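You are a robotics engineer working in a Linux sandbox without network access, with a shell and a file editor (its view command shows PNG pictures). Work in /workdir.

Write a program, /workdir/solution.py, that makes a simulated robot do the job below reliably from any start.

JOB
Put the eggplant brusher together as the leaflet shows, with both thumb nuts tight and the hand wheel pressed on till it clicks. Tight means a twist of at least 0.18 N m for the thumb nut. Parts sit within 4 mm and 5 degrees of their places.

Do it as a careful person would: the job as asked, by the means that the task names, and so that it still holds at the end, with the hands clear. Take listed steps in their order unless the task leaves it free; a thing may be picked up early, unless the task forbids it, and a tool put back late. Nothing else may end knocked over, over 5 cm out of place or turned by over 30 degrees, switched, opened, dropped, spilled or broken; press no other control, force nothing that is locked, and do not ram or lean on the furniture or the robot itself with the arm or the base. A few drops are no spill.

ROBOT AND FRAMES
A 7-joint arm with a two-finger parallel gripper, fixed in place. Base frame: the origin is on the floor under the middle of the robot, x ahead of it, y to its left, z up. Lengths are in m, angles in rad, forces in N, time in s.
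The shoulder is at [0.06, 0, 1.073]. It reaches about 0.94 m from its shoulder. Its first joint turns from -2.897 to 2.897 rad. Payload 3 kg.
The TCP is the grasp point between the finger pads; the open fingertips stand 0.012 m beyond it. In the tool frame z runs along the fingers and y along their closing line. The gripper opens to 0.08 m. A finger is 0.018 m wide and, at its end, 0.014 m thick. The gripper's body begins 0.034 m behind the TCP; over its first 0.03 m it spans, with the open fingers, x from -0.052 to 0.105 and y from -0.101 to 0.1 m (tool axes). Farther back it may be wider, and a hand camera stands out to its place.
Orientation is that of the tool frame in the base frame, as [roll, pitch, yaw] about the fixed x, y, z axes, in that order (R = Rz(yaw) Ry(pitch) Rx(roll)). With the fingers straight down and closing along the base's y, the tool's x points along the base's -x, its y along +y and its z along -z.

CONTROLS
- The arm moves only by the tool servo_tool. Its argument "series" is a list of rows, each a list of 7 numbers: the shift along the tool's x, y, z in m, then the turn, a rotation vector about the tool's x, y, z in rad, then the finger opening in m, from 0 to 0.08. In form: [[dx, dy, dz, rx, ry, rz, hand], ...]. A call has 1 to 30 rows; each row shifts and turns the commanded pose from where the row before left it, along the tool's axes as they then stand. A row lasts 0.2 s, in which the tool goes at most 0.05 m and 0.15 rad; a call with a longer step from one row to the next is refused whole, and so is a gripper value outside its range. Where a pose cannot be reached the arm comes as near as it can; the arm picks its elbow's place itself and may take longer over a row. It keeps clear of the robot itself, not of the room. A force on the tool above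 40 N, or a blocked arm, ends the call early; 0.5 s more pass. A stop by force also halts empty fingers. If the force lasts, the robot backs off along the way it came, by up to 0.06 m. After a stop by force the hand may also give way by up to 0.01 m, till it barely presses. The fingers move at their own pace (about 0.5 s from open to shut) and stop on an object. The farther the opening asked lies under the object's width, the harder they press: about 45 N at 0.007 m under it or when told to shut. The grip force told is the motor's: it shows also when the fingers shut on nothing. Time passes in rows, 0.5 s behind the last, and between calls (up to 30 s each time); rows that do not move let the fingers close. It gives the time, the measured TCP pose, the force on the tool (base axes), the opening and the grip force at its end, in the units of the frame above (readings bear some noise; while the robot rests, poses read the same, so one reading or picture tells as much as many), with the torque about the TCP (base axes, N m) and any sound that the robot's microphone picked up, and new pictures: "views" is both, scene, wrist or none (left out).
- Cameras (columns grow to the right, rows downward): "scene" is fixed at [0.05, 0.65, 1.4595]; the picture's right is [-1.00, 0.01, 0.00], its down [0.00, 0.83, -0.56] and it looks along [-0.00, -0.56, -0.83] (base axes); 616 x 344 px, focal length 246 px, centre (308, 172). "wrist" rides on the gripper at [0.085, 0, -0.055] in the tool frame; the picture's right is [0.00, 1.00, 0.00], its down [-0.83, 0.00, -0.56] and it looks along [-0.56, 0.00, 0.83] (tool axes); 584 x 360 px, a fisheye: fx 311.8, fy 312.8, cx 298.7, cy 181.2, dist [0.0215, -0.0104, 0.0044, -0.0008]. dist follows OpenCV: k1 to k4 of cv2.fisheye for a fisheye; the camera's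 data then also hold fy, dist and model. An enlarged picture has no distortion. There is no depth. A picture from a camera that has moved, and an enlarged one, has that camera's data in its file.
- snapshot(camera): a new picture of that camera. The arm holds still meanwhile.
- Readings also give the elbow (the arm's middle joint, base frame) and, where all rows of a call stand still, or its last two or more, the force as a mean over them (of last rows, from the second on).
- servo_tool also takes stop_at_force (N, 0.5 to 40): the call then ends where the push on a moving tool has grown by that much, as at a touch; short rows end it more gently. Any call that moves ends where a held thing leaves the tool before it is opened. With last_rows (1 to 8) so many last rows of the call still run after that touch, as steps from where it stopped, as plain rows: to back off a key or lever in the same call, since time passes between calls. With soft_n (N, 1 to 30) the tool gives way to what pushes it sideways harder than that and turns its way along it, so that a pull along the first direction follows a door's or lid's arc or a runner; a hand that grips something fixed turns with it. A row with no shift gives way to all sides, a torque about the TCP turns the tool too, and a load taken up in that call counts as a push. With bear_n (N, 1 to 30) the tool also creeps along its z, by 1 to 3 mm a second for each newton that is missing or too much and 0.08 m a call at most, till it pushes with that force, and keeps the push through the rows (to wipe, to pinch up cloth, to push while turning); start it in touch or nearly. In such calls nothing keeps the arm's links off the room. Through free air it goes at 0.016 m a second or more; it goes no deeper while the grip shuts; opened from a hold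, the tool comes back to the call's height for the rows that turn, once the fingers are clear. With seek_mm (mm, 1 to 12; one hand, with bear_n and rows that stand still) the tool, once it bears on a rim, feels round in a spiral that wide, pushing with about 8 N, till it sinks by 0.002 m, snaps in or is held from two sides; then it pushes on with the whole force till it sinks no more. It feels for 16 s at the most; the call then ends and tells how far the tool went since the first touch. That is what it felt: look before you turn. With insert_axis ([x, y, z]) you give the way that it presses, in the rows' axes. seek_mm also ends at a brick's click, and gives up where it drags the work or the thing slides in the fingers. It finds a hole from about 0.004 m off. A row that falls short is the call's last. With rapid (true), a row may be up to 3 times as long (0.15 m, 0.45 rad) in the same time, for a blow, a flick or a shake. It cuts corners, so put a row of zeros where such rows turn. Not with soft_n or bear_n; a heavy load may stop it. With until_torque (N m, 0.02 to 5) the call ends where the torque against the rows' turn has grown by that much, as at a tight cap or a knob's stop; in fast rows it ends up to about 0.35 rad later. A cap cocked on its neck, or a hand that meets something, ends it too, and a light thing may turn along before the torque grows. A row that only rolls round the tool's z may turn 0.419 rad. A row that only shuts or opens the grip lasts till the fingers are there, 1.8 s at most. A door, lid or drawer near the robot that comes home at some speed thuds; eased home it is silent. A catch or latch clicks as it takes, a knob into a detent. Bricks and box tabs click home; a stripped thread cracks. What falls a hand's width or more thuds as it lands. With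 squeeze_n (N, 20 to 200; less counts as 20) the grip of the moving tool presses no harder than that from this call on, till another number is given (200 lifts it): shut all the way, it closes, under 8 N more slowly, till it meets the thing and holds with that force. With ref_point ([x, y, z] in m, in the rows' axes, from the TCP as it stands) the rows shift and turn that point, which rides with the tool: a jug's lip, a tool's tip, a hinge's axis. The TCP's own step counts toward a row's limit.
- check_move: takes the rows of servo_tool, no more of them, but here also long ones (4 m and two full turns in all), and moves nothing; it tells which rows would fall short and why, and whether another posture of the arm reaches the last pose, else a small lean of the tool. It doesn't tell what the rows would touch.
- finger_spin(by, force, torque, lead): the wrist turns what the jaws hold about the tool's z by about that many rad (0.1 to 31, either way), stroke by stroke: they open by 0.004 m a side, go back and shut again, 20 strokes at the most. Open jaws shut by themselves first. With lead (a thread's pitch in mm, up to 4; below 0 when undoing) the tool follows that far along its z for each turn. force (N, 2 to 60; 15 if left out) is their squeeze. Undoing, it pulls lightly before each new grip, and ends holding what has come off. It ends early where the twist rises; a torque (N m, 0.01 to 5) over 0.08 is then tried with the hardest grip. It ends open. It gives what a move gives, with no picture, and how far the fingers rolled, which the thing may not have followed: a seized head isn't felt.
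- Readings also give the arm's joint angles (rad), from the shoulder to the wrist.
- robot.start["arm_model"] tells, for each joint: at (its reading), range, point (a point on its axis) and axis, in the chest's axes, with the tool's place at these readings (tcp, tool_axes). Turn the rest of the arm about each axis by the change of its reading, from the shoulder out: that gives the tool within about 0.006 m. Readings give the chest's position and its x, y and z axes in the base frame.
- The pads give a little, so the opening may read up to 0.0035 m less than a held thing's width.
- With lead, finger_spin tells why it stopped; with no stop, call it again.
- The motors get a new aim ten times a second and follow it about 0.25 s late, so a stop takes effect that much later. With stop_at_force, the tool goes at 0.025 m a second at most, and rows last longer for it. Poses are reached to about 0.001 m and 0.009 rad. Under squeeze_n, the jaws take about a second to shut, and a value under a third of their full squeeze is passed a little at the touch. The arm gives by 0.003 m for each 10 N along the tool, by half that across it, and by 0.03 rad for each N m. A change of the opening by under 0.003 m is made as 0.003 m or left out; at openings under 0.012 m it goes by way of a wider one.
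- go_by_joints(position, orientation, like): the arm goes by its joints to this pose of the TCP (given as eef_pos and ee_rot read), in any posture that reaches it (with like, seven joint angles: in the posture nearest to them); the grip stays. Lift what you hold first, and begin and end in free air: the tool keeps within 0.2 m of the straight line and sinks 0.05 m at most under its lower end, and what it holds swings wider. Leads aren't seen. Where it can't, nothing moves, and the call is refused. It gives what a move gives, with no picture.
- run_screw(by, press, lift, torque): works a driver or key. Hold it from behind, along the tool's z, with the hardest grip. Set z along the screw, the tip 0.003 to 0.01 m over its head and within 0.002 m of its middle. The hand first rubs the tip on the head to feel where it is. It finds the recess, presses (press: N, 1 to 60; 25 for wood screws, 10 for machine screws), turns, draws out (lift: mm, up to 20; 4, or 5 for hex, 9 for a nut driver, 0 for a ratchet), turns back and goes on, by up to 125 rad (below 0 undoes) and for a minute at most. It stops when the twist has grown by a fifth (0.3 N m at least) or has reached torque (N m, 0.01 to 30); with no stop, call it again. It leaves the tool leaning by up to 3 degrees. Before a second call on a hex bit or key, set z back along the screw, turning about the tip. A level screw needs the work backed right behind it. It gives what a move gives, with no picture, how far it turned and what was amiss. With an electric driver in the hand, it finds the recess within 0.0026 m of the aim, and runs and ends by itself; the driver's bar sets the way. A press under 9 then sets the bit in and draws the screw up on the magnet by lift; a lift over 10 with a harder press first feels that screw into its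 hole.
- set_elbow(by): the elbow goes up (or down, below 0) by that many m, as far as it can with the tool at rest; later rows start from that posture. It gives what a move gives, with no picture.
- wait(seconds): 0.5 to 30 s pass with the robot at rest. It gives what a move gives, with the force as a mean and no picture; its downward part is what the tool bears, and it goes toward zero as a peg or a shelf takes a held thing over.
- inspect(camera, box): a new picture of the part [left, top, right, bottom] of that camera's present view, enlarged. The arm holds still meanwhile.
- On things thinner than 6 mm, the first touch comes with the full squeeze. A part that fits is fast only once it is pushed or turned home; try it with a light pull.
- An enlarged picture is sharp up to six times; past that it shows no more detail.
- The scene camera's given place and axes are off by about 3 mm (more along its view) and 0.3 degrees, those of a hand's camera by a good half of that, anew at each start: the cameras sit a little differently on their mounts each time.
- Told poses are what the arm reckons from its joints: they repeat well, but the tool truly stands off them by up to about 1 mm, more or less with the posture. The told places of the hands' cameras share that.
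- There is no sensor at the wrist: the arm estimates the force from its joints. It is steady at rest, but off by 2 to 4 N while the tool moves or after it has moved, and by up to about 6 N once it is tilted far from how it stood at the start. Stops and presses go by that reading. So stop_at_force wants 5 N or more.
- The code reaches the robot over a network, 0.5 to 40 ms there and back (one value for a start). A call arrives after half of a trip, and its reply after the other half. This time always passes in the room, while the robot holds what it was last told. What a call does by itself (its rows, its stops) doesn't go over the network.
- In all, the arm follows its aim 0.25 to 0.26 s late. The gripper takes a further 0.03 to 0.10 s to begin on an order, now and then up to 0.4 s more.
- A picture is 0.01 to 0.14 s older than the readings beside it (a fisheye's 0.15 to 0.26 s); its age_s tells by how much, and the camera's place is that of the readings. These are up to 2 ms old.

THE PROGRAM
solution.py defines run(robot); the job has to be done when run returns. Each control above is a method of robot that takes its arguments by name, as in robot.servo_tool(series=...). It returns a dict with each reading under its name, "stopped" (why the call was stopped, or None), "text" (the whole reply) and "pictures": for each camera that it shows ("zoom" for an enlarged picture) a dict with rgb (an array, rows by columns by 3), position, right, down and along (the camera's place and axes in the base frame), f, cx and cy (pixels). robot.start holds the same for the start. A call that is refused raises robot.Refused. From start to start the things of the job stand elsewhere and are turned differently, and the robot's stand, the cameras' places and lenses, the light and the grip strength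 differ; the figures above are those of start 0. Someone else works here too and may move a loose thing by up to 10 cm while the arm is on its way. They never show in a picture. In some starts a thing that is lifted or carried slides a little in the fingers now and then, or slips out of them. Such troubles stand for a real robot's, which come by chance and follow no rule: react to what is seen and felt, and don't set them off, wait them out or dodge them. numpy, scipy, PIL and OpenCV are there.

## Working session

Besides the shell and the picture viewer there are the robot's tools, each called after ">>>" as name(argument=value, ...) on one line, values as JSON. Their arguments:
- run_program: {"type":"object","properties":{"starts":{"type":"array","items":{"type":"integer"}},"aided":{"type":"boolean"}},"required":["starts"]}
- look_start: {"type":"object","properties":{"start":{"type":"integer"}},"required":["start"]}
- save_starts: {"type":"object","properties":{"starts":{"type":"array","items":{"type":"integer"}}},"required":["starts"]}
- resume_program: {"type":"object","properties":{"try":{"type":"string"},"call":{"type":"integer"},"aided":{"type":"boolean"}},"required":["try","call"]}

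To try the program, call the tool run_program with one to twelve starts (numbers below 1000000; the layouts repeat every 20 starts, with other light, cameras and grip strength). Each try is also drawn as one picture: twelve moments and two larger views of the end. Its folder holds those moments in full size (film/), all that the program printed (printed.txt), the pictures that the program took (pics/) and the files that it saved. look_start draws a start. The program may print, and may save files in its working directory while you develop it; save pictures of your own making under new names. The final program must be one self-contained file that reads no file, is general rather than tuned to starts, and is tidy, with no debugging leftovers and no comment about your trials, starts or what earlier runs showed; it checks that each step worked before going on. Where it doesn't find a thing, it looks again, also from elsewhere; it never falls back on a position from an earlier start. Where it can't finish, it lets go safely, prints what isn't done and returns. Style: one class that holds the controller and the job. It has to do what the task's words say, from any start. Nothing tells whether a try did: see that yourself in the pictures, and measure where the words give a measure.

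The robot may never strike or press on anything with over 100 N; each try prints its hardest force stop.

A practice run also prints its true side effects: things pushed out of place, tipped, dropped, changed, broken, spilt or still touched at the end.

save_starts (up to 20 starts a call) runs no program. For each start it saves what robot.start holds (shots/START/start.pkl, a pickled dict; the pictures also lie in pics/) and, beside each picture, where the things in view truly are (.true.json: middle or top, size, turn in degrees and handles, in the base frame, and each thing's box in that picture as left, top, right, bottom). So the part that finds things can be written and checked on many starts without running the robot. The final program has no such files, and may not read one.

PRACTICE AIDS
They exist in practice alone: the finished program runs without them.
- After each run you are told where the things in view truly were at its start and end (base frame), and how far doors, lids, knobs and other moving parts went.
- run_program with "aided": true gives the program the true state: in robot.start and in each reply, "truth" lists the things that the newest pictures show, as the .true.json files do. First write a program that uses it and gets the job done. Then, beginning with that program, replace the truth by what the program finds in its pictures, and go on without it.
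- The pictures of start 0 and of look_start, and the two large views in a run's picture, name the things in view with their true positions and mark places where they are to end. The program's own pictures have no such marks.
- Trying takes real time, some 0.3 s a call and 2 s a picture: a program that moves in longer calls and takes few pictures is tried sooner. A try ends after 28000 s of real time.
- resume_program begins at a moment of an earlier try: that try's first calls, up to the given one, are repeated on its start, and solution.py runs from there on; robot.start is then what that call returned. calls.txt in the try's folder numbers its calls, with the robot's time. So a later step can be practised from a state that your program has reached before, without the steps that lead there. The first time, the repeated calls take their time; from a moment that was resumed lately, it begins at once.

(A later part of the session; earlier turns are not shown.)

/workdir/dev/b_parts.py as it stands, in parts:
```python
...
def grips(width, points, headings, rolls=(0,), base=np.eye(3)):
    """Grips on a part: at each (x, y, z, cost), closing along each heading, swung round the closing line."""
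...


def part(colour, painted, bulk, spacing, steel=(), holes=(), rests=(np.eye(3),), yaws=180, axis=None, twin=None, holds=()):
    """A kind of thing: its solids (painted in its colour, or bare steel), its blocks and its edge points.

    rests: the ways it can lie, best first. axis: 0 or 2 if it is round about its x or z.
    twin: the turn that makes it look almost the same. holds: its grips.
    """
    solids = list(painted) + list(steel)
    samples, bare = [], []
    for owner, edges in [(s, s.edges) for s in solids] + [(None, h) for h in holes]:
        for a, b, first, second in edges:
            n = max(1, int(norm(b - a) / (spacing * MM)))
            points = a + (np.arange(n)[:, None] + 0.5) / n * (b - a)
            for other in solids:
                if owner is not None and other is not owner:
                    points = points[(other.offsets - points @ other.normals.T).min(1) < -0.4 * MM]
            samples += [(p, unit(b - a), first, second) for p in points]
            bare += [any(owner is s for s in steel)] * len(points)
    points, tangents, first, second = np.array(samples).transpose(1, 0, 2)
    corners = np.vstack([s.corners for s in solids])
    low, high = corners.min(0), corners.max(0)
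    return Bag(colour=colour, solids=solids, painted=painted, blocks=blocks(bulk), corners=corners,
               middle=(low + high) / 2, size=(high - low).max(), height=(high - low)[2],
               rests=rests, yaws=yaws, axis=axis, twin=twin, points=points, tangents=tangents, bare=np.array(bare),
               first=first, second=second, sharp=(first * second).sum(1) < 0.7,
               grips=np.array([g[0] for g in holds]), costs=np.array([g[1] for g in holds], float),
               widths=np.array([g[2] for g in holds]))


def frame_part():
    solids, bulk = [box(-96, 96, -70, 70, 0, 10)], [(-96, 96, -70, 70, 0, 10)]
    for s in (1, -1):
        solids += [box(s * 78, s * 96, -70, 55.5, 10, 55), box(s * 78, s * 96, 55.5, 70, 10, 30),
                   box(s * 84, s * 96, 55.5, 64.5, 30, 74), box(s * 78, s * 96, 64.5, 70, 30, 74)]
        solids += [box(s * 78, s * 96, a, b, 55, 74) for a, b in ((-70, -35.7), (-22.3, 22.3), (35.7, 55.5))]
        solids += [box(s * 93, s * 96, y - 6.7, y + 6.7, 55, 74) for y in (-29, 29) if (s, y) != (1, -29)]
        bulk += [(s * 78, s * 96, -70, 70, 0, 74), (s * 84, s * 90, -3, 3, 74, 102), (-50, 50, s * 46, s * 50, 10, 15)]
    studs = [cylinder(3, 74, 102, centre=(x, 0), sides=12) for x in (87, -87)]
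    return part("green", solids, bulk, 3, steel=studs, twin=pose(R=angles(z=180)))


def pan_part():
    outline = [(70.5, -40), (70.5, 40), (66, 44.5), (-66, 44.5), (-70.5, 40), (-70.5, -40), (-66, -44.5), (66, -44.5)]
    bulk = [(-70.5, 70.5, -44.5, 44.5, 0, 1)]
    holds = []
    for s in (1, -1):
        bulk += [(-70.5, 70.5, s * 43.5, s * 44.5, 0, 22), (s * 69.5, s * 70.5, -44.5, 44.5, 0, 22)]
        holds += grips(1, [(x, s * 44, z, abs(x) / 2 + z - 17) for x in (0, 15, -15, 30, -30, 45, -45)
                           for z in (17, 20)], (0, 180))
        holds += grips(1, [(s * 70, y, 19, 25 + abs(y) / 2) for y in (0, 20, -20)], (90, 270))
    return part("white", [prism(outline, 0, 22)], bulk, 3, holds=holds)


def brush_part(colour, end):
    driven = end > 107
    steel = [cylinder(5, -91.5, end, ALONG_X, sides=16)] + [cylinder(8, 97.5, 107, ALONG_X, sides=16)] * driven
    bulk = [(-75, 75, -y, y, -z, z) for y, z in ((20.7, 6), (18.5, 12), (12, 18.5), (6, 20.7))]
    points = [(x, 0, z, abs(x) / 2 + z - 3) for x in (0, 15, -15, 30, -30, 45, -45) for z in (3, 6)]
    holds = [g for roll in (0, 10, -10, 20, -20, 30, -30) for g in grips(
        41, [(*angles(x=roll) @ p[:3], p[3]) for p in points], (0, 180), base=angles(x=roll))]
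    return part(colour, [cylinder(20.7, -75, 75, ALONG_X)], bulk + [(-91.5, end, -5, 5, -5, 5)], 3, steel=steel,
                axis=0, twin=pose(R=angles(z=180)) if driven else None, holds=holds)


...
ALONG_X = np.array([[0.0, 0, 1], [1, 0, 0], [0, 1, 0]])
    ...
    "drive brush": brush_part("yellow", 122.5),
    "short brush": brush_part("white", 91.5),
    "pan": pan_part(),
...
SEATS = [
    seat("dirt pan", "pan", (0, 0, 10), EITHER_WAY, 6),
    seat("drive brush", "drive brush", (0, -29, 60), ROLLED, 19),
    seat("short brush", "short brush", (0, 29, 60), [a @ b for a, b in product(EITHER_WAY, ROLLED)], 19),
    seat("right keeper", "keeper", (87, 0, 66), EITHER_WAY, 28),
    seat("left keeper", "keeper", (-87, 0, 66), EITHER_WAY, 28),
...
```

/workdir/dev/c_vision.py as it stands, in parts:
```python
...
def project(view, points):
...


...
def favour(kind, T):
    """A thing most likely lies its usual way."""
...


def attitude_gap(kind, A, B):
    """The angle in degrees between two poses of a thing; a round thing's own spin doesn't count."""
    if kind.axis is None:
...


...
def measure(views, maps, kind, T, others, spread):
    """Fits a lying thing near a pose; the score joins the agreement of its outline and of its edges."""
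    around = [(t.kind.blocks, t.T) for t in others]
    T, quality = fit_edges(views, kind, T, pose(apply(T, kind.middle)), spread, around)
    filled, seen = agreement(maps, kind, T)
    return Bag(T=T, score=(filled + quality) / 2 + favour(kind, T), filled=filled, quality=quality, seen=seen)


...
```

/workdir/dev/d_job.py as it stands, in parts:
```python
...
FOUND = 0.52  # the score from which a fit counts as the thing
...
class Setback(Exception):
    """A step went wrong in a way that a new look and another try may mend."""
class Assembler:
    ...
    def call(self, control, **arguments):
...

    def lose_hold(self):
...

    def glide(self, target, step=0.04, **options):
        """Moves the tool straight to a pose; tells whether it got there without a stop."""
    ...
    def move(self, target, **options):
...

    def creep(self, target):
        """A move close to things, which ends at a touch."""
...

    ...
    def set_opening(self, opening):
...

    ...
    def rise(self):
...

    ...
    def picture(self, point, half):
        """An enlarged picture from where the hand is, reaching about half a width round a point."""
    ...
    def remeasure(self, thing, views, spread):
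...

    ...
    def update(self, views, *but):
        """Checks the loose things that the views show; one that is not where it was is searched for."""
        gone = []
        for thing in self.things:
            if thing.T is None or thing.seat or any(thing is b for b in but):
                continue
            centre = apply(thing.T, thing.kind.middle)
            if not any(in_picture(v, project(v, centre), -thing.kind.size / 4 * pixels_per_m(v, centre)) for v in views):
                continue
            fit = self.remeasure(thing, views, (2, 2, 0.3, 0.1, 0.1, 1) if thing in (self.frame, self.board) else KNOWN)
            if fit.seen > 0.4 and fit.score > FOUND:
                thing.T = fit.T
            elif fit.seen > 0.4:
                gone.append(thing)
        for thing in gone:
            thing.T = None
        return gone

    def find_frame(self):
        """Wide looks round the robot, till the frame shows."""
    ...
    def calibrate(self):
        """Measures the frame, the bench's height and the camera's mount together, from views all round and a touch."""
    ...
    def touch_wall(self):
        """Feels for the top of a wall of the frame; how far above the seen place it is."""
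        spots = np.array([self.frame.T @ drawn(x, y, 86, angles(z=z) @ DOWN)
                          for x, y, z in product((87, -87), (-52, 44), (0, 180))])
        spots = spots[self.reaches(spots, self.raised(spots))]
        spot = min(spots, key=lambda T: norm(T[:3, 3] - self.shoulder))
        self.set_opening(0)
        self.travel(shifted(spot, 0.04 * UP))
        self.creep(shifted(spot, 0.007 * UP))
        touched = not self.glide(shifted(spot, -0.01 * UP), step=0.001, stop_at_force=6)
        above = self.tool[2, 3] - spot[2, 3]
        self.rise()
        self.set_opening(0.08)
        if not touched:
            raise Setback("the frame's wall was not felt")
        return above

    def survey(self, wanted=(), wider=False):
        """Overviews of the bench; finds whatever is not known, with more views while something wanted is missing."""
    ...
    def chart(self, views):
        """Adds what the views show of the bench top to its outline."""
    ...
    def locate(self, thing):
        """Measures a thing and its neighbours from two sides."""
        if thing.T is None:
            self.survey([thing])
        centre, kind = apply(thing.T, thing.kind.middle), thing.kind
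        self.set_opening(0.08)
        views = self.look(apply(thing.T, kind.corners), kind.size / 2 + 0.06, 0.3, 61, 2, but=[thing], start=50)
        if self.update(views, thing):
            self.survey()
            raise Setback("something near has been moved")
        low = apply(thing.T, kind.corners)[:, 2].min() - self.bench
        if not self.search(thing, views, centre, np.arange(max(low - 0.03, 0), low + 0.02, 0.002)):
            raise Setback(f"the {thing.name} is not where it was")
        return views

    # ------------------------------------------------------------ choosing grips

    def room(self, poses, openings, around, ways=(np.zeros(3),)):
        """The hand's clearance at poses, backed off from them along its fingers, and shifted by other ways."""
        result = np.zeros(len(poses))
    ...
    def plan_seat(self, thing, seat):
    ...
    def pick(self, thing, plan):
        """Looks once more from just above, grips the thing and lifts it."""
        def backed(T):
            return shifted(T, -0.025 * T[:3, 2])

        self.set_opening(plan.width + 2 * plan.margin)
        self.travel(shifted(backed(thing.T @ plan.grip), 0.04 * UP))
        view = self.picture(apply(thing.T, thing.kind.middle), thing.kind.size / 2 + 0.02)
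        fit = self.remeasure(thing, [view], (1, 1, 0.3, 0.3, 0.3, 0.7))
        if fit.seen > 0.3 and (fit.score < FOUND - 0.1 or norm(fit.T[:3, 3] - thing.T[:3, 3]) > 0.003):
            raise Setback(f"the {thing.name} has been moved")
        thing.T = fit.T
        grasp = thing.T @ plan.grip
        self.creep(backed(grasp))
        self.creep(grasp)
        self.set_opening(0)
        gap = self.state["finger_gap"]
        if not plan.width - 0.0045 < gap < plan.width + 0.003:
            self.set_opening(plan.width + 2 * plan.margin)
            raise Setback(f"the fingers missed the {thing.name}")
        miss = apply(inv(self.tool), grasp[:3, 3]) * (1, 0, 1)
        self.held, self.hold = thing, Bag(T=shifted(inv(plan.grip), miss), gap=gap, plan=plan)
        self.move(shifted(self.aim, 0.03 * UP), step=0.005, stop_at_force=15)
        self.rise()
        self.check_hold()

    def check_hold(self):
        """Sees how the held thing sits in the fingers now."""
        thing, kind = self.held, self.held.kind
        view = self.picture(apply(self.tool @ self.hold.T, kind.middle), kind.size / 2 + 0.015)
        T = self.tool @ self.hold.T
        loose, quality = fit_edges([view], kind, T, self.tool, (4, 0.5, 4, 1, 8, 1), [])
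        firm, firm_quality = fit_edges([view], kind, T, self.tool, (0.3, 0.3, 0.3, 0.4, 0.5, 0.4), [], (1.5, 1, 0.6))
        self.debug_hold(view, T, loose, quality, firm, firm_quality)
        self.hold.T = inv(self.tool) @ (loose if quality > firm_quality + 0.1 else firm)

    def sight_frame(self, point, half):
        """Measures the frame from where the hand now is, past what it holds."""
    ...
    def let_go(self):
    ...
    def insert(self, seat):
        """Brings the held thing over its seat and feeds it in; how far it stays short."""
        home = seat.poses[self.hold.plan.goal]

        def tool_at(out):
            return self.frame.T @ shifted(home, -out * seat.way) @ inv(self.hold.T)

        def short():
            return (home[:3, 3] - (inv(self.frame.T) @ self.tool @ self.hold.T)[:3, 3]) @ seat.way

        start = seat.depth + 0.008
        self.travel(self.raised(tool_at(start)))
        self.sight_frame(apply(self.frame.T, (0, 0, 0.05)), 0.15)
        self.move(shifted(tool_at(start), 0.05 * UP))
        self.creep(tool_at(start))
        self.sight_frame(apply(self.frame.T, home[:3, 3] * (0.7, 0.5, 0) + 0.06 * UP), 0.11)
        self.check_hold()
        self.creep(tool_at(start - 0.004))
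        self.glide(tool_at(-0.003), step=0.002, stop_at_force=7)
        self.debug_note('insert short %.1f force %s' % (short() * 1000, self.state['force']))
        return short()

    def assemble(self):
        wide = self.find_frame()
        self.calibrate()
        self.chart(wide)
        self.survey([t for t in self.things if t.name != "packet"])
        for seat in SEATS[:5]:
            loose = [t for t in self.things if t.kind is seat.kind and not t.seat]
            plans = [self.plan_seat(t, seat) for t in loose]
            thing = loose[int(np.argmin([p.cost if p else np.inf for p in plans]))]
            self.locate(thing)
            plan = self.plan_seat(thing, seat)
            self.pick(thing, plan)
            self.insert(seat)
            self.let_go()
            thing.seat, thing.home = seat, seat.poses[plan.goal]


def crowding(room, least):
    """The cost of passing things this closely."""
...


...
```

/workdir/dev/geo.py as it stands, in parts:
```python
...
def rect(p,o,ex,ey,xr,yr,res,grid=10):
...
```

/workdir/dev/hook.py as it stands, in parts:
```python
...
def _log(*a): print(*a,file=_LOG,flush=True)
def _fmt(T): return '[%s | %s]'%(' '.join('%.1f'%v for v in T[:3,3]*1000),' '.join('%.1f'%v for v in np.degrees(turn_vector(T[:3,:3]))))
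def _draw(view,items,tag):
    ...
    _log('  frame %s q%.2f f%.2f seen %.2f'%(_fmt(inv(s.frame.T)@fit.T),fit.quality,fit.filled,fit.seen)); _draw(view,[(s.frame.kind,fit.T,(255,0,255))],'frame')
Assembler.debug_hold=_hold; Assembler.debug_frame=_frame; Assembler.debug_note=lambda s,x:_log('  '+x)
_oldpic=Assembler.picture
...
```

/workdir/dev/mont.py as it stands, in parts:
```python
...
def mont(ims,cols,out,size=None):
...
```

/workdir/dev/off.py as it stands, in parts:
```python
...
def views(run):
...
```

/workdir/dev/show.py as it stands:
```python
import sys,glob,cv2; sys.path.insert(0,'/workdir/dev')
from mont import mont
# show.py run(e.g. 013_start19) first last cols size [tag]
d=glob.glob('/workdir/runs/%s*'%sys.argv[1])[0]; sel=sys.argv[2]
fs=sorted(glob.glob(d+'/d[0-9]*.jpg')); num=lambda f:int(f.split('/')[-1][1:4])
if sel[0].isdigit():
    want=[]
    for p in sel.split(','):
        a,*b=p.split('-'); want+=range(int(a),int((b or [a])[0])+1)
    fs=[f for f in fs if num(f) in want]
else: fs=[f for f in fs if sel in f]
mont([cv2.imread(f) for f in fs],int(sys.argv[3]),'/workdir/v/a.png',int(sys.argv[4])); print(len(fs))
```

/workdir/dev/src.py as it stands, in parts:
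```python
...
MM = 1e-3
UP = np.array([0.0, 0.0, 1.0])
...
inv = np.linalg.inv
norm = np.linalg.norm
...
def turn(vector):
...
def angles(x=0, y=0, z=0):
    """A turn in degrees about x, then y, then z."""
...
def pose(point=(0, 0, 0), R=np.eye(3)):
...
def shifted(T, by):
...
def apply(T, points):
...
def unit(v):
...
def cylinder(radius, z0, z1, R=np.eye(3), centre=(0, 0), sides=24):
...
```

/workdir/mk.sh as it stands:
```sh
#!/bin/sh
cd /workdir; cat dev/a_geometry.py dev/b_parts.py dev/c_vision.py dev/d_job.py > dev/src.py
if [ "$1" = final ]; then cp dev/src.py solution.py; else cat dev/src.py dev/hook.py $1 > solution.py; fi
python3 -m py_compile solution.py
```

>>> run_program(starts=[0], aided=true)

```text
start 0: the program ran to its end; ended at 214 s after 148 calls; force stops 0; side effects: none; picture: runs/014_start0/film.png
truly, at the start (base frame, m): brusher frame middle [0.619, 0.464, 0.791], turned -39.0 degrees; dirt pan middle [0.76, 0.333, 0.751], turned -47.0 degrees; drive brush middle [0.412, 0.652, 0.769], turned -38.0 degrees; short brush middle [0.456, 0.597, 0.769], turned -38.0 degrees; bearing keeper middle [0.379, 0.475, 0.75], turned -150.0 degrees; bearing keeper middle [0.446, 0.394, 0.758], turned 15.0 degrees; splash guard middle [0.579, 0.31, 0.79], turned -48.0 degrees; thumb nut middle [0.477, 0.246, 0.748], turned 149.0 degrees; thumb nut middle [0.543, 0.3, 0.756], turned -164.0 degrees; hand wheel middle [0.625, 0.207, 0.775], turned -138.0 degrees; fittings board middle [0.541, 0.306, 0.752], turned -48.0 degrees
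truly, at the end (base frame, m): brusher frame middle [0.619, 0.464, 0.791], turned -39.0 degrees; dirt pan middle [0.727, 0.311, 0.751], turned -48.0 degrees; drive brush middle [0.613, 0.431, 0.801], turned -129.0 degrees; short brush middle [0.636, 0.487, 0.801], turned -129.0 degrees; bearing keeper middle [0.379, 0.475, 0.75], turned -150.0 degrees; bearing keeper middle [0.446, 0.394, 0.758], turned 15.0 degrees; splash guard middle [0.579, 0.31, 0.79], turned -48.0 degrees; thumb nut middle [0.477, 0.246, 0.748], turned 149.0 degrees; thumb nut middle [0.543, 0.3, 0.756], turned -164.0 degrees; hand wheel middle [0.625, 0.207, 0.775], turned -138.0 degrees; roller rest middle [0.428, 0.619, 0.747], turned -38.0 degrees; seed packet middle [0.255, 0.614, 0.749], turned -41.0 degrees; seed packet middle [0.347, 0.706, 0.749], turned -48.0 degrees
truly, parts that move: brown mailer right inner wall turns from 90 (shut) to 0 (open) degrees: -0 at the start, -0 to -0 on the way, -0 at the end; brown mailer right wall top turns from 90 (shut) to 0 (open) degrees: -0 at the start, -0 to -0 on the way, -0 at the end; brown mailer right back ear turns from 90 (shut) to 0 (open) degrees: 0 at the start, 0 to 0 on the way, 0 at the end; brown mailer right outer wall turns from 90 (shut) to 0 (open) degrees: -0 at the start, -0 to -0 on the way, -0 at the end
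, in assemble
    self.locate(thing)
    ~~~~~~~~~~~^^^^^^^
  File "solution.py", line 1252, in new
    try: r=old(self,*a,**k)
           ~~~^^^^^^^^^^^^^
  File "solution.py", line 1050, in locate
    raise Setback("something near has been moved")
<run_path>.Setback: something near has been moved
```

```bash
cd /workdir; d=$(ls -d runs/* | tail -1); echo $d; cut -c1-260 $d/log.txt
```

```text
runs/014_start0
find_frame #0-3 0.4s 
calibrate #3-22 2.8s bench 0.7414 mount [0.6 -1.3 -2.3 | 0.2 -0.0 -0.0] err [-0.2  0.4  1.4]
survey #22-32 5.9s fra:[-0.2 -0.1  1.4] gua:[-0.6  1.   0.9] boa:[-0.8  0.3 -6.8] whe:[-0.7  0.4  2.2] dri:[-0.8 -0.1  0. ] sho:[-2.2 -0.9  0.3] pan:[-0.4  1.4  1. ] kee:[-0.2 -0.   0.3] kee:[-0.5  0.7  1.6] nut:[-0.6  0.   2.2] nut:[1.  0.4 2.3] pac:[-0.6 -0.
plan_seat #32-32 0.3s pan cost 4 lean 2 at [ 0. 44. 20.] margin 6.0/4.0
locate #32-39 0.6s pan tilt 1.8 z 0.5 err [-0.3  0.5  1.9]
plan_seat #39-39 0.3s pan cost 6 lean 2 at [ 0. 44. 20.] margin 6.0/4.0
  hold gap 0.0 loose [-2.7 -0.1 0.5 | -0.1 0.3 0.1] q0.16 firm [0.0 -0.0 -0.0 | -0.0 -0.0 0.1] q0.15
pick #39-51 0.1s 
  frame [0.2 -0.4 0.0 | -0.0 0.0 0.0] q0.81 f0.69 seen 0.55
  frame [0.4 0.1 0.1 | -0.0 0.0 0.1] q0.50 f0.12 seen 0.20
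  hold gap 0.0 loose [-0.4 0.2 0.1 | -0.0 0.3 0.5] q0.05 firm [0.0 -0.0 0.0 | -0.0 -0.0 0.0] q0.03
  insert short -2.7 force [-0.5, -1.3, 1.9]
insert #51-62 0.3s 
plan_seat #65-65 0.6s drive brush cost 2 lean 1 at [0. 0. 3.] margin 4.0/4.0
locate #65-72 0.7s drive brush tilt 0.1 z 28.4 err [-0.4  0.9  0.7]
plan_seat #72-72 0.6s drive brush cost 2 lean 0 at [0. 0. 3.] margin 4.0/4.0
  hold gap 41.2 loose [1.9 0.2 -0.1 | 0.0 0.3 0.1] q0.70 firm [-0.1 0.2 -0.1 | 0.0 0.1 0.1] q0.79
pick #72-84 0.2s 
  frame [-0.7 0.0 -0.0 | -0.0 -0.0 -0.0] q0.68 f0.46 seen 0.38
  frame [-0.2 -0.3 -0.1 | 0.0 -0.0 -0.1] q0.59 f0.40 seen 0.38
  hold gap 41.2 loose [2.2 -0.1 -0.7 | 0.0 -0.4 -0.1] q0.75 firm [-0.0 -0.0 -0.3 | -0.0 -0.0 -0.1] q0.79
  insert short 0.5 force [-1.4, -2.1, 4.0]
insert #84-95 0.3s 
plan_seat #98-98 0.5s short brush cost 15 lean 0 at [0. 0. 3.] margin 6.0/1.8
locate #98-105 0.6s short brush tilt 0.1 z 28.3 err [-1.4  0.7  0.7]
plan_seat #105-105 0.5s short brush cost 15 lean 0 at [0. 0. 3.] margin 6.0/1.8
  hold gap 40.9 loose [-3.4 -0.0 -0.6 | 0.0 -0.3 0.3] q0.84 firm [0.0 0.0 -0.3 | 0.0 -0.1 0.3] q0.80
pick #105-117 0.2s 
  frame [-0.0 0.1 0.1 | -0.0 -0.0 -0.0] q0.90 f0.30 seen 0.26
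  frame [-0.3 0.1 -0.1 | -0.0 -0.0 0.1] q0.78 f0.22 seen 0.21
  hold gap 40.9 loose [2.2 0.2 -0.3 | -0.0 0.1 0.0] q0.72 firm [0.0 0.2 -0.2 | -0.0 0.1 -0.0] q0.75
  insert short 0.8 force [0.4, 0.0, 1.8]
insert #117-128 0.3s 
plan_seat #131-131 0.5s keeper cost 15 lean 1 at [ 0.  0. 19.] margin 6.0/4.0
plan_seat #131-131 0.5s keeper cost 11 lean 1 at [ 0.  0. 16.] margin 6.0/4.0
survey #138-148 1.6s fra:[-0.5 -0.2  1.5] gua:[-0.8  1.   0.8] boa:[-0.7  0.3 -7.1] whe:[-0.8  0.4  2. ] kee:[0.2 0.2 0.5] kee:[-0.5  0.7  1.7] nut:[-0.8 -0.   2.1] nut:[0.9 0.4 1.9] pac:[-0.4  0.2 -0.3] pac:[0.1 0.1 0.5]
locate #131-148 SETBACK something near has been moved
Traceback (most recent call last):
  File "solution.py", line 1281, in run
    try: a.assemble()
         ~~~~~~~~~~^^
  File "solution.py", line 1200, in assemble
    self.locate(thing)
    ~~~~~~~~~~~^^^^^^^
  File "solution.py", line 1252, in new
    try: r=old(self,*a,**k)
           ~~~^^^^^^^^^^^^^
  File "solution.py", line 1050, in locate
    raise Setback("something near has been moved")
<run_path>.Setback: something near has been moved

calls 148 cpu 18
```

```bash
cd /workdir; python3 dev/show.py 014 4-21 6 330; sed -n 40,52p runs/014_start0/calls.txt | cut -c1-200; ls runs/014_start0/ | grep -v jpg
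```

```text
18
40 69.2 s servo_tool
41 71.3 s go_by_joints
42 72.4 s servo_tool
43 73.4 s wait
44 73.4 s inspect
45 75.5 s servo_tool
46 77.2 s servo_tool
47 78.4 s servo_tool
48 80.3 s servo_tool
49 81.6 s servo_tool
50 82.6 s wait
51 82.6 s inspect
52 87.8 s go_by_joints
calls.txt
film
film.png
log.txt
pics
printed.txt
solution.py
views.pkl
```

View /workdir/v/a.png

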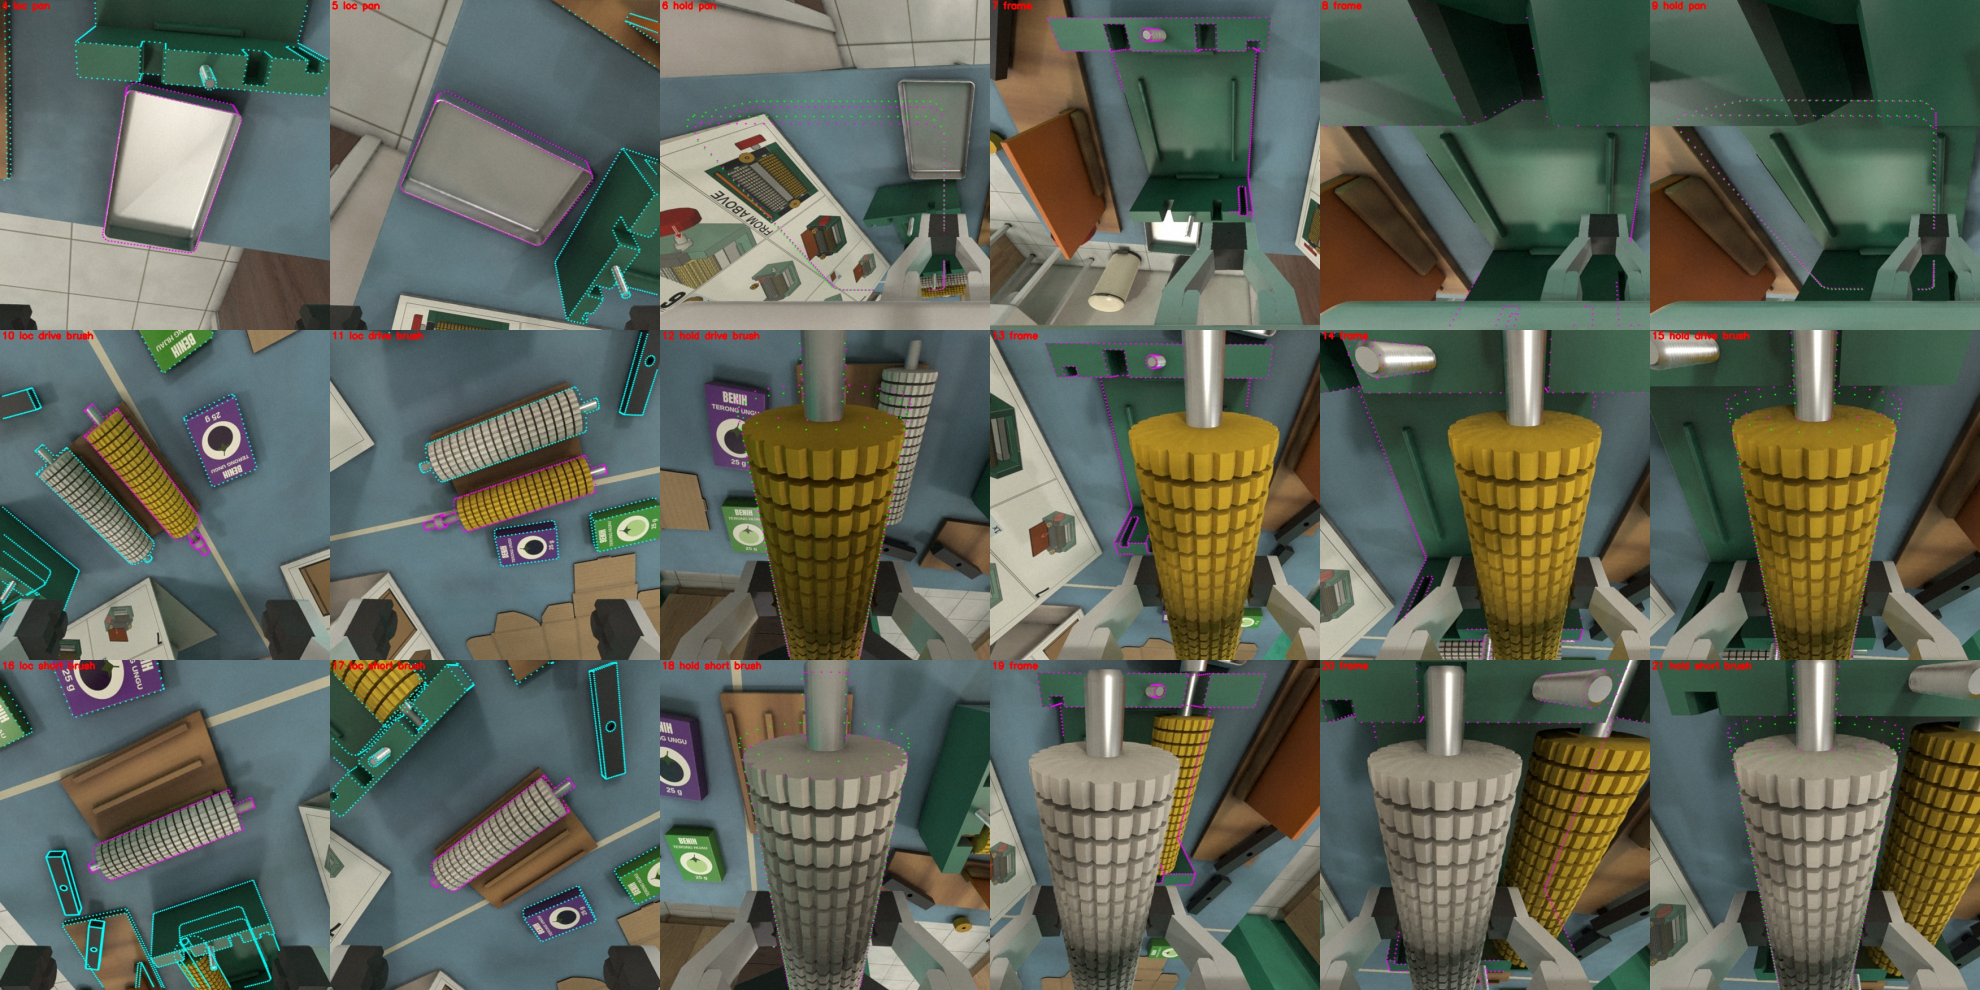

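```bash
cd /workdir; cat > dev/t3.py <<'E'
exec(open('/workdir/dev/off.py').read())
V=views('014'); print([(i,v.d['n'],v.d['held'] and v.d['held'][0]) for i,v in enumerate(V)])
by={v.d['n']:v for v in V}
def T_of(n,name): return [T for k,T in by[n].d['things'] if k==name][0]
ims=[]
def crop(v,X,h=60):
    u=project(v,X).astype(int); return u
from geo import rect
def strip(v,T,o,ex,ey,xr,yr,res):
    p=dict(rgb=v.rgb,position=v.T[:3,3],right=v.T[:3,0],down=v.T[:3,1],along=v.T[:3,2],f=v.f,cx=v.centre[0]+.5,cy=v.centre[1]+.5)
    return rect(p,apply(T,np.array(o)*MM),T[:3,:3]@ex,T[:3,:3]@ey,xr,yr,res,5)
T=T_of(77,'drive brush')
for n in (69,72):
    for xr in((-100,-60),(60,130)): ims.append(strip(by[n],T,(0,0,0),[1,0,0],[0,1,0],xr,(-30,30),0.15))
T=T_of(44,'pan')
for n in (36,39):
    for xr,yr in(((-85,-45),(10,60)),((45,85),(-60,-10))): ims.append(strip(by[n],T,(0,0,22),[1,0,0],[0,1,0],xr,yr,0.125))
mont(ims,4,'v/a.png')
E
python3 dev/t3.py
```

```text
[(0, 3, None), (1, 6, None), (2, 9, None), (3, 12, None), (4, 15, None), (5, 26, None), (6, 29, None), (7, 32, None), (8, 36, None), (9, 39, None), (10, 44, None), (11, 51, 'pan'), (12, 54, 'pan'), (13, 58, 'pan'), (14, 60, 'pan'), (15, 69, None), (16, 72, None), (17, 77, None), (18, 84, 'drive brush'), (19, 87, 'drive brush'), (20, 91, 'drive brush'), (21, 93, 'drive brush'), (22, 102, None), (23, 105, None), (24, 110, None), (25, 117, 'short brush'), (26, 120, 'short brush'), (27, 124, 'short brush'), (28, 126, 'short brush'), (29, 135, None), (30, 138, None), (31, 142, None), (32, 145, None), (33, 148, None)]
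```

View /workdir/v/a.png

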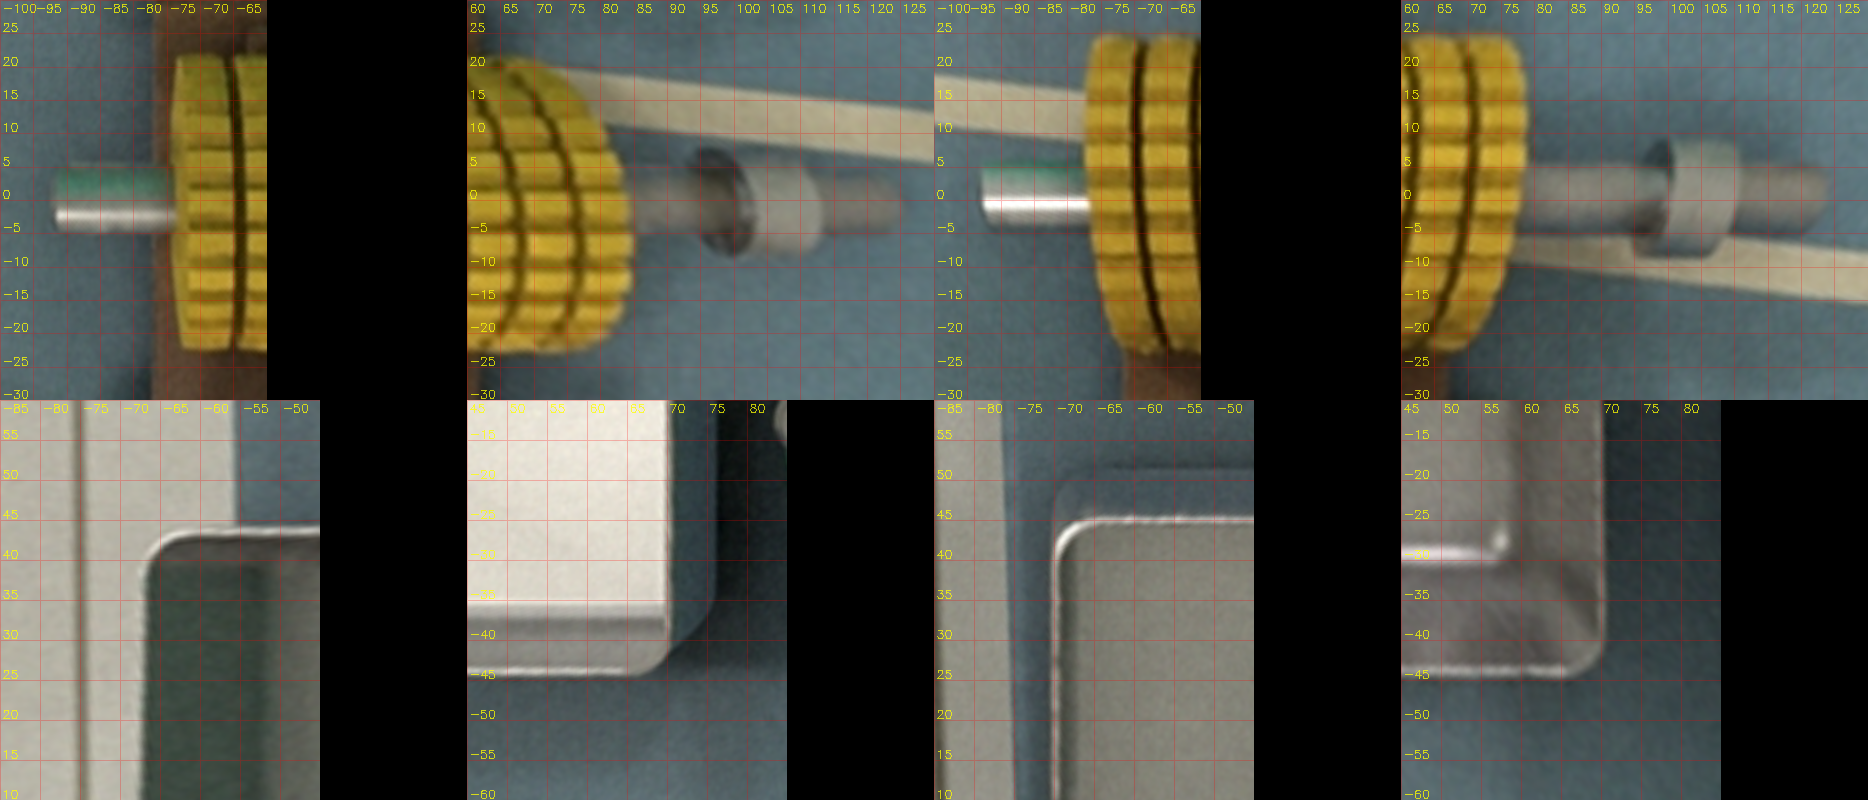

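```bash
cd /workdir; python3 - <<'E'
s=open('dev/b_parts.py').read()
s=s.replace("cylinder(20.7, -75, 75, ALONG_X)","cylinder(20.7, -72, 72, ALONG_X)").replace("bulk = [(-75, 75, -y, y, -z, z)","bulk = [(-72, 72, -y, y, -z, z)").replace("-91.5","-92").replace('"white", 91.5','"white", 92').replace("cylinder(8, 97.5, 107,","cylinder(8, 97.5, 107.5,")
s=s.replace("def part(colour, painted, bulk, spacing, steel=(), holes=(), rests=(np.eye(3),), yaws=180, axis=None, twin=None, holds=()):","def part(colour, painted, bulk, spacing, steel=(), holes=(), rests=(np.eye(3),), yaws=180, axis=None, twin=None,\n         holds=(), crisp_from=-99):")
s=s.replace("holds: its grips.\n","holds: its grips.\n    crisp_from: the height under which its edges are too rounded to measure by.\n")
s=s.replace("            for other in solids:\n                if owner is not None","            points = points[points[:, 2] > crisp_from * MM]\n            for other in solids:\n                if owner is not None")
s=s.replace("bulk, 3, holds=holds)\n\n\ndef brush","bulk, 2, holds=holds, crisp_from=21.5)\n\n\ndef brush")
s=s.replace("outline = [(70.5, -40), (70.5, 40), (66, 44.5), (-66, 44.5), (-70.5, 40), (-70.5, -40), (-66, -44.5), (66, -44.5)]","outline = [(70, -41), (70, 41), (66.5, 44.5), (-66.5, 44.5), (-70, 41), (-70, -41), (-66.5, -44.5), (66.5, -44.5)]")
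s=s.replace("twin=pose(R=angles(z=180)))\n","twin=pose(R=angles(z=180)), crisp_from=1)\n")
open('dev/b_parts.py','w').write(s)

s=open('dev/c_vision.py').read()
s=s.replace("return Bag(T=T, score=(filled + quality) / 2 + favour(kind, T), filled=filled, quality=quality, seen=seen)",
"""return Bag(T=T, score=(filled + quality) / 2 + favour(kind, T), filled=filled, quality=quality, seen=seen,
               denied=seen > 0.3 and (filled * max(0.7 / seen, 1) < 0.2 or quality < 0.3))""")
open('dev/c_vision.py','w').write(s)

s=open('dev/d_job.py').read()
s=s.replace('''            if fit.seen > 0.4 and fit.score > FOUND:
                thing.T = fit.T
            elif fit.seen > 0.4:
                gone.append(thing)
''','''            if fit.denied:
                self.debug_note('denied %s %s' % (thing.name, {k: np.round(v, 2) for k, v in vars(fit).items() if k != 'T'}))
                gone.append(thing)
            elif fit.seen > 0.4 and fit.score > FOUND:
                thing.T = fit.T
''')
s=s.replace('''            raise Setback(f"the {thing.name} is not where it was")
        return views
''','''            raise Setback(f"the {thing.name} is not where it was")
        level = levelled(kind, thing.T)
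        if attitude_gap(kind, level, thing.T) < 3:
            thing.T = level
            thing.T = self.remeasure(thing, views, (2, 2, 1, 0.1, 0.1, 2)).T
        return views
''')
a=s.index("        view = self.picture(apply(thing.T, thing.kind.middle), thing.kind.size / 2 + 0.02)"); b=s.index("        self.set_opening(0)\n        gap")
s=s[:a]+'''        thing.T = self.still_there(thing).T
        grasp = thing.T @ plan.grip
        self.creep(backed(grasp))
        self.creep(grasp)
        self.still_there(thing)
'''+s[b:]
s=s.replace('''    def check_hold(self):''','''    def still_there(self, thing):
        view = self.picture(apply(thing.T, thing.kind.middle), thing.kind.size / 2 + 0.02)
        fit = self.remeasure(thing, [view], (1, 1, 0.3, 0.2, 0.2, 0.7))
        self.debug_there(view, thing, fit)
        if fit.denied or norm(fit.T[:3, 3] - thing.T[:3, 3]) > 0.003:
            raise Setback(f"the {thing.name} has been moved")
        return fit

    def check_hold(self):''')
s=s.replace('''        self.hold.T = inv(self.tool) @ (loose if''','''        if max(quality, firm_quality) < 0.3:
            self.lose_hold()
        self.hold.T = inv(self.tool) @ (loose if''')
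a=s.index("        self.move(shifted(tool_at(start), 0.05 * UP))"); b=s.index("        self.check_hold()\n        self.creep(tool_at(start - 0.004))")
s=s[:a]+'''        self.move(shifted(tool_at(start), 0.05 * UP))
        self.sight_frame(apply(self.frame.T, home[:3, 3] * (0.7, 0.5, 0) + 0.06 * UP), 0.11)
        self.creep(tool_at(start))
'''+s[b:]
a=s.index("    def assemble(self):"); b=s.index("def crowding")
s=s[:a]+'''    def tighten(self, thing, seat):
        self.held = None
        for i in range(5):
            self.call("finger_spin", by=31, lead=1.0, torque=0.3)
            self.debug_note('z %.1f gap %.1f tq %s' % ((inv(self.frame.T) @ self.tool)[2, 3] * 1000, self.state['finger_gap'] * 1000, self.state['ft_torque']))
            if self.state['stopped']:
                break
        self.aim = self.tool
        self.opening = 0.04
        self.set_opening(0.04)
        self.rise()

    def press_on(self, thing, seat):
        way = self.frame.T[:3, :3] @ seat.way
        for i in range(14):
            self.glide(shifted(self.aim, 0.002 * way))
            self.call("wait", seconds=0.5)
            self.debug_note('x %.1f f %.1f' % ((inv(self.frame.T) @ self.tool @ self.hold.T)[0, 3] * 1000, -way @ self.state['force']))

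    def recover(self):
        self.aim = self.tool
        self.rise()

    def fit_part(self, seat):
        loose = [t for t in self.things if t.kind is seat.kind and not t.seat]
        if all(t.T is None for t in loose):
            self.survey(loose[:1])
        loose = [t for t in loose if t.T is not None]
        plans = [self.plan_seat(t, seat) if len(loose) > 1 else None for t in loose]
        thing = loose[int(np.argmin([p.cost if p else np.inf for p in plans]))]
        self.locate(thing)
        plan = self.plan_seat(thing, seat)
        self.pick(thing, plan)
        self.insert(seat)
        if thing.name == "nut":
            self.tighten(thing, seat)
        else:
            if thing.name == "wheel":
                self.press_on(thing, seat)
            self.let_go()
        thing.seat, thing.home = seat, seat.poses[plan.goal]

    def assemble(self):
        wide = self.find_frame()
        self.calibrate()
        self.chart(wide)
        self.survey([t for t in self.things if t.name != "packet"])
        for seat in SEATS:
            for _ in range(3):
                try:
                    self.fit_part(seat)
                    break
                except Setback:
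                    self.recover()


def levelled(kind, T):
    """The pose turned about the thing's middle into the nearest of the ways in which it lies flat."""
    if kind.axis is None:
        up = max(np.r_[T[:3, :3].T, -T[:3, :3].T], key=lambda v: v[2])
    else:
        axis = T[:3, kind.axis]
        up = axis * np.sign(axis[2]) if abs(axis[2]) > 0.7 else unit(UP - axis * axis[2])
    R = turn(unit(np.cross(up, UP)) * np.arccos(min(up[2], 1))) @ T[:3, :3]
    return pose(apply(T, kind.middle) - R @ kind.middle, R)


'''+s[b:]
open('dev/d_job.py','w').write(s)
s=open('dev/hook.py').read()
s=s.replace("Assembler.debug_hold=","""def _there(s,view,t,fit):
    _log('  there %s q%.2f f%.2f seen %.2f'%(_fmt(inv(t.T)@fit.T),fit.quality,fit.filled,fit.seen)); _draw(view,[(t.kind,fit.T,(255,0,255))],'there')
Assembler.debug_there=_there; Assembler.debug_hold=""")
open('dev/hook.py','w').write(s)
E
./mk.sh
```

```text
(no output)
```

>>> run_program(starts=[0], aided=true)

```text
start 0: the program ran to its end; ended at 199 s after 144 calls; force stops 0; side effects: none; picture: runs/015_start0/film.png
truly, at the start (base frame, m): brusher frame middle [0.619, 0.464, 0.791], turned -39.0 degrees; dirt pan middle [0.76, 0.333, 0.751], turned -47.0 degrees; drive brush middle [0.412, 0.652, 0.769], turned -38.0 degrees; short brush middle [0.456, 0.597, 0.769], turned -38.0 degrees; bearing keeper middle [0.379, 0.475, 0.75], turned -150.0 degrees; bearing keeper middle [0.446, 0.394, 0.758], turned 15.0 degrees; splash guard middle [0.579, 0.31, 0.79], turned -48.0 degrees; thumb nut middle [0.477, 0.246, 0.748], turned 149.0 degrees; thumb nut middle [0.543, 0.3, 0.756], turned -164.0 degrees; hand wheel middle [0.625, 0.207, 0.775], turned -138.0 degrees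; fittings board middle [0.541, 0.306, 0.752], turned -48.0 degrees
truly, at the end (base frame, m): brusher frame middle [0.619, 0.463, 0.791], turned -39.0 degrees; dirt pan middle [0.62, 0.464, 0.761], turned 141.0 degrees; drive brush middle [0.613, 0.431, 0.801], turned -129.0 degrees; short brush middle [0.637, 0.486, 0.801], turned -129.0 degrees; bearing keeper middle [0.379, 0.475, 0.75], turned -150.0 degrees; bearing keeper middle [0.446, 0.394, 0.758], turned 15.0 degrees; splash guard middle [0.579, 0.31, 0.79], turned -48.0 degrees; thumb nut middle [0.477, 0.246, 0.748], turned 149.0 degrees; thumb nut middle [0.543, 0.3, 0.756], turned -164.0 degrees; hand wheel middle [0.625, 0.207, 0.775], turned -138.0 degrees; fittings board middle [0.541, 0.306, 0.752], turned -48.0 degrees; roller rest middle [0.428, 0.619, 0.747], turned -38.0 degrees; seed packet middle [0.255, 0.614, 0.749], turned -41.0 degrees; seed packet middle [0.347, 0.706, 0.749], turned -48.0 degrees
truly, parts that move: brown mailer right inner wall turns from 90 (shut) to 0 (open) degrees: -0 at the start, -0 to -0 on the way, -0 at the end; brown mailer right wall top turns from 90 (shut) to 0 (open) degrees: -0 at the start, -0 to -0 on the way, -0 at the end; brown mailer right back ear turns from 90 (shut) to 0 (open) degrees: 0 at the start, 0 to 0 on the way, 0 at the end; brown mailer right lid wing turns from 90 (shut) to 0 (open) degrees: 0 at the start, 0 to 0 on the way, 0 at the end
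    result = getattr(arr, method)(*args, **kwds)
numpy._core._exceptions._UFuncOutputCastingError: Cannot cast ufunc 'multiply' output from dtype('float64') to dtype('bool') with casting rule 'same_kind'
```

```bash
cd /workdir; d=$(ls -d runs/* | tail -1); echo $d; cut -c1-330 $d/log.txt | grep -v -e '^survey' -e '^  frame' -e ^plan_seat
```

```text
runs/015_start0
find_frame #0-3 0.4s 
calibrate #3-22 2.0s bench 0.7413 mount [0.9 -1.9 -2.2 | 0.1 -0.1 -0.0] err [-0.1  0.5  1.3]
locate #32-39 0.7s pan tilt 0.0 z -1.1 err [-0.4  1.5  0.2]
  there [-0.3 0.6 -0.0 | -0.0 -0.1 0.1] q0.95 f0.94 seen 0.98
  there [0.2 0.2 0.0 | -0.0 -0.0 0.2] q0.77 f0.74 seen 0.90
  hold gap 2.5 loose [-0.2 0.2 -0.3 | -0.7 -0.1 -0.3] q0.89 firm [-0.3 0.2 0.1 | -0.4 -0.1 -0.3] q0.90
pick #39-53 0.2s 
  hold gap 2.3 loose [0.4 -0.2 2.8 | -0.4 -0.5 -0.1] q0.76 firm [0.0 -0.2 0.0 | -0.0 -0.0 -0.0] q0.31
  insert short -0.2 force [-0.8, -0.6, 2.0]
insert #53-64 0.2s 
locate #67-74 0.7s drive brush tilt 0.0 z 28.0 err [-1.1  0.   0.3]
  there [-0.0 0.3 0.1 | -0.0 -0.0 -0.1] q0.86 f0.88 seen 1.00
  there [0.3 0.2 0.3 | 0.0 0.1 -0.0] q0.85 f0.89 seen 0.93
  hold gap 41.2 loose [0.0 0.4 -0.4 | -0.0 0.1 0.4] q0.88 firm [-0.0 0.4 -0.2 | -0.0 0.2 0.4] q0.91
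pick #74-88 0.2s 
  hold gap 41.2 loose [-1.6 0.1 -1.4 | 0.0 -0.3 -0.3] q0.85 firm [-0.1 0.1 -0.3 | -0.0 0.3 -0.1] q0.60
  insert short 1.4 force [0.8, -1.1, 1.4]
insert #88-99 0.2s 
locate #102-109 0.6s short brush tilt 0.0 z 28.1 err [-1.1  1.   0.4]
  there [-0.2 0.7 0.1 | 0.0 0.0 -0.1] q0.90 f0.83 seen 1.00
  there [-0.1 -0.2 0.3 | 0.0 0.1 -0.0] q0.86 f0.73 seen 0.93
  hold gap 40.9 loose [-0.2 0.4 -0.4 | 0.0 0.4 0.1] q0.86 firm [-0.2 0.3 -0.3 | 0.0 0.4 0.1] q0.87
pick #109-123 0.2s 
  hold gap 40.9 loose [0.4 0.1 -0.5 | 0.0 -0.7 -0.1] q0.87 firm [0.2 0.0 -0.2 | 0.0 -0.3 -0.1] q0.88
  insert short 0.6 force [-0.4, -0.3, 2.4]
insert #123-134 0.3s 
Traceback (most recent call last):
numpy._core._exceptions._UFuncOutputCastingError: Cannot cast ufunc 'multiply' output from dtype('float64') to dtype('bool') with casting rule 'same_kind'

During handling of the above exception, another exception occurred:

Traceback (most recent call last):
  File "solution.py", line 1349, in run
    try: a.assemble()
         ~~~~~~~~~~^^
  File "solution.py", line 1257, in assemble
    self.fit_part(seat)
    ~~~~~~~~~~~~~^^^^^^
  File "solution.py", line 1237, in fit_part
    self.locate(thing)
    ~~~~~~~~~~~^^^^^^^
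  File "solution.py", line 1318, in new
    try: r=old(self,*a,**k)
           ~~~^^^^^^^^^^^^^
  File "solution.py", line 1053, in locate
    if self.update(views, thing):
       ~~~~~~~~~~~^^^^^^^^^^^^^^
  File "solution.py", line 940, in update
    self.debug_note('denied %s %s' % (thing.name, {k: np.round(v, 2) for k, v in vars(fit).items() if k != 'T'}))
                                                      ~~~~~~~~^^^^^^
numpy._core._exceptions._UFuncOutputCastingError: Cannot cast ufunc 'multiply' output from dtype('float64') to dtype('bool') with casting rule 'same_kind'

calls 144 cpu 16
```

```bash
cd /workdir; sed -i "s/{k: np.round(v, 2) for k, v/{k: round(float(v), 2) for k, v/" dev/d_job.py; cat > solution.py <<'E'
def run(robot):
    def show(tag,r):
        t=robot.snapshot(camera='wrist')['truth']
        print(tag,r['finger_gap'],r['finger_force'],r['stopped'],[(x['centre'],x['yaw'],x['tilt']) for x in t if x['name']=='dirt pan'])
    show('start',robot.start)
    show('shut',robot.servo_tool(series=[[0,0,0,0,0,0,0]]*2))
    for i in range(5): show('up',robot.servo_tool(series=[[0,0,-0.005,0,0,0,0]]*3))
E
```

```text
(no output)
```

>>> resume_program(try="014_start0", call=46, aided=true)

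```text
start 0: the program ran to its end; ended at 84 s after 13 calls; force stops 0; side effects: none; picture: runs/016_start0/film.png
truly, at the start (base frame, m): brusher frame middle [0.619, 0.464, 0.791], turned -39.0 degrees; dirt pan middle [0.76, 0.333, 0.751], turned -47.0 degrees; drive brush middle [0.412, 0.652, 0.769], turned -38.0 degrees; short brush middle [0.456, 0.597, 0.769], turned -38.0 degrees; bearing keeper middle [0.379, 0.475, 0.75], turned -150.0 degrees; bearing keeper middle [0.446, 0.394, 0.758], turned 15.0 degrees; splash guard middle [0.579, 0.31, 0.79], turned -48.0 degrees; thumb nut middle [0.477, 0.246, 0.748], turned 149.0 degrees; thumb nut middle [0.543, 0.3, 0.756], turned -164.0 degrees; hand wheel middle [0.625, 0.207, 0.775], turned -138.0 degrees; fittings board middle [0.541, 0.306, 0.752], turned -48.0 degrees
truly, at the end (base frame, m): brusher frame middle [0.619, 0.464, 0.791], turned -39.0 degrees; dirt pan middle [0.727, 0.311, 0.751], turned -48.0 degrees; drive brush middle [0.412, 0.652, 0.769], turned -38.0 degrees; short brush middle [0.456, 0.597, 0.769], turned -38.0 degrees; bearing keeper middle [0.379, 0.475, 0.75], turned -150.0 degrees; bearing keeper middle [0.446, 0.394, 0.758], turned 15.0 degrees; splash guard middle [0.579, 0.31, 0.79], turned -48.0 degrees; thumb nut middle [0.477, 0.246, 0.748], turned 149.0 degrees; thumb nut middle [0.543, 0.3, 0.756], turned -164.0 degrees; hand wheel middle [0.625, 0.207, 0.775], turned -138.0 degrees; fittings board middle [0.541, 0.306, 0.752], turned -48.0 degrees; brusher leaflet middle [0.796, 0.642, 0.873], turned -35.0 degrees; roller rest middle [0.428, 0.619, 0.747], turned -38.0 degrees
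truly, parts that move: brown mailer right inner wall turns from 90 (shut) to 0 (open) degrees: -0 at the start, -0 to -0 on the way, -0 at the end
start 0.0129 0.1 None [([0.727, 0.311, 0.751], -48.0, 0)]
shut 0.0 34.6 None [([0.727, 0.311, 0.751], -48.0, 0)]
up 0.0 34.9 None [([0.727, 0.311, 0.751], -48.0, 0)]
up 0.0 35.1 None [([0.727, 0.311, 0.751], -48.0, 0)]
up 0.0 35.2 None [([0.727, 0.311, 0.751], -48.0, 0)]
up 0.0 34.3 None [([0.727, 0.311, 0.751], -48.0, 0)]
up 0.0 35.3 None [([0.727, 0.311, 0.751], -48.0, 0)]
```

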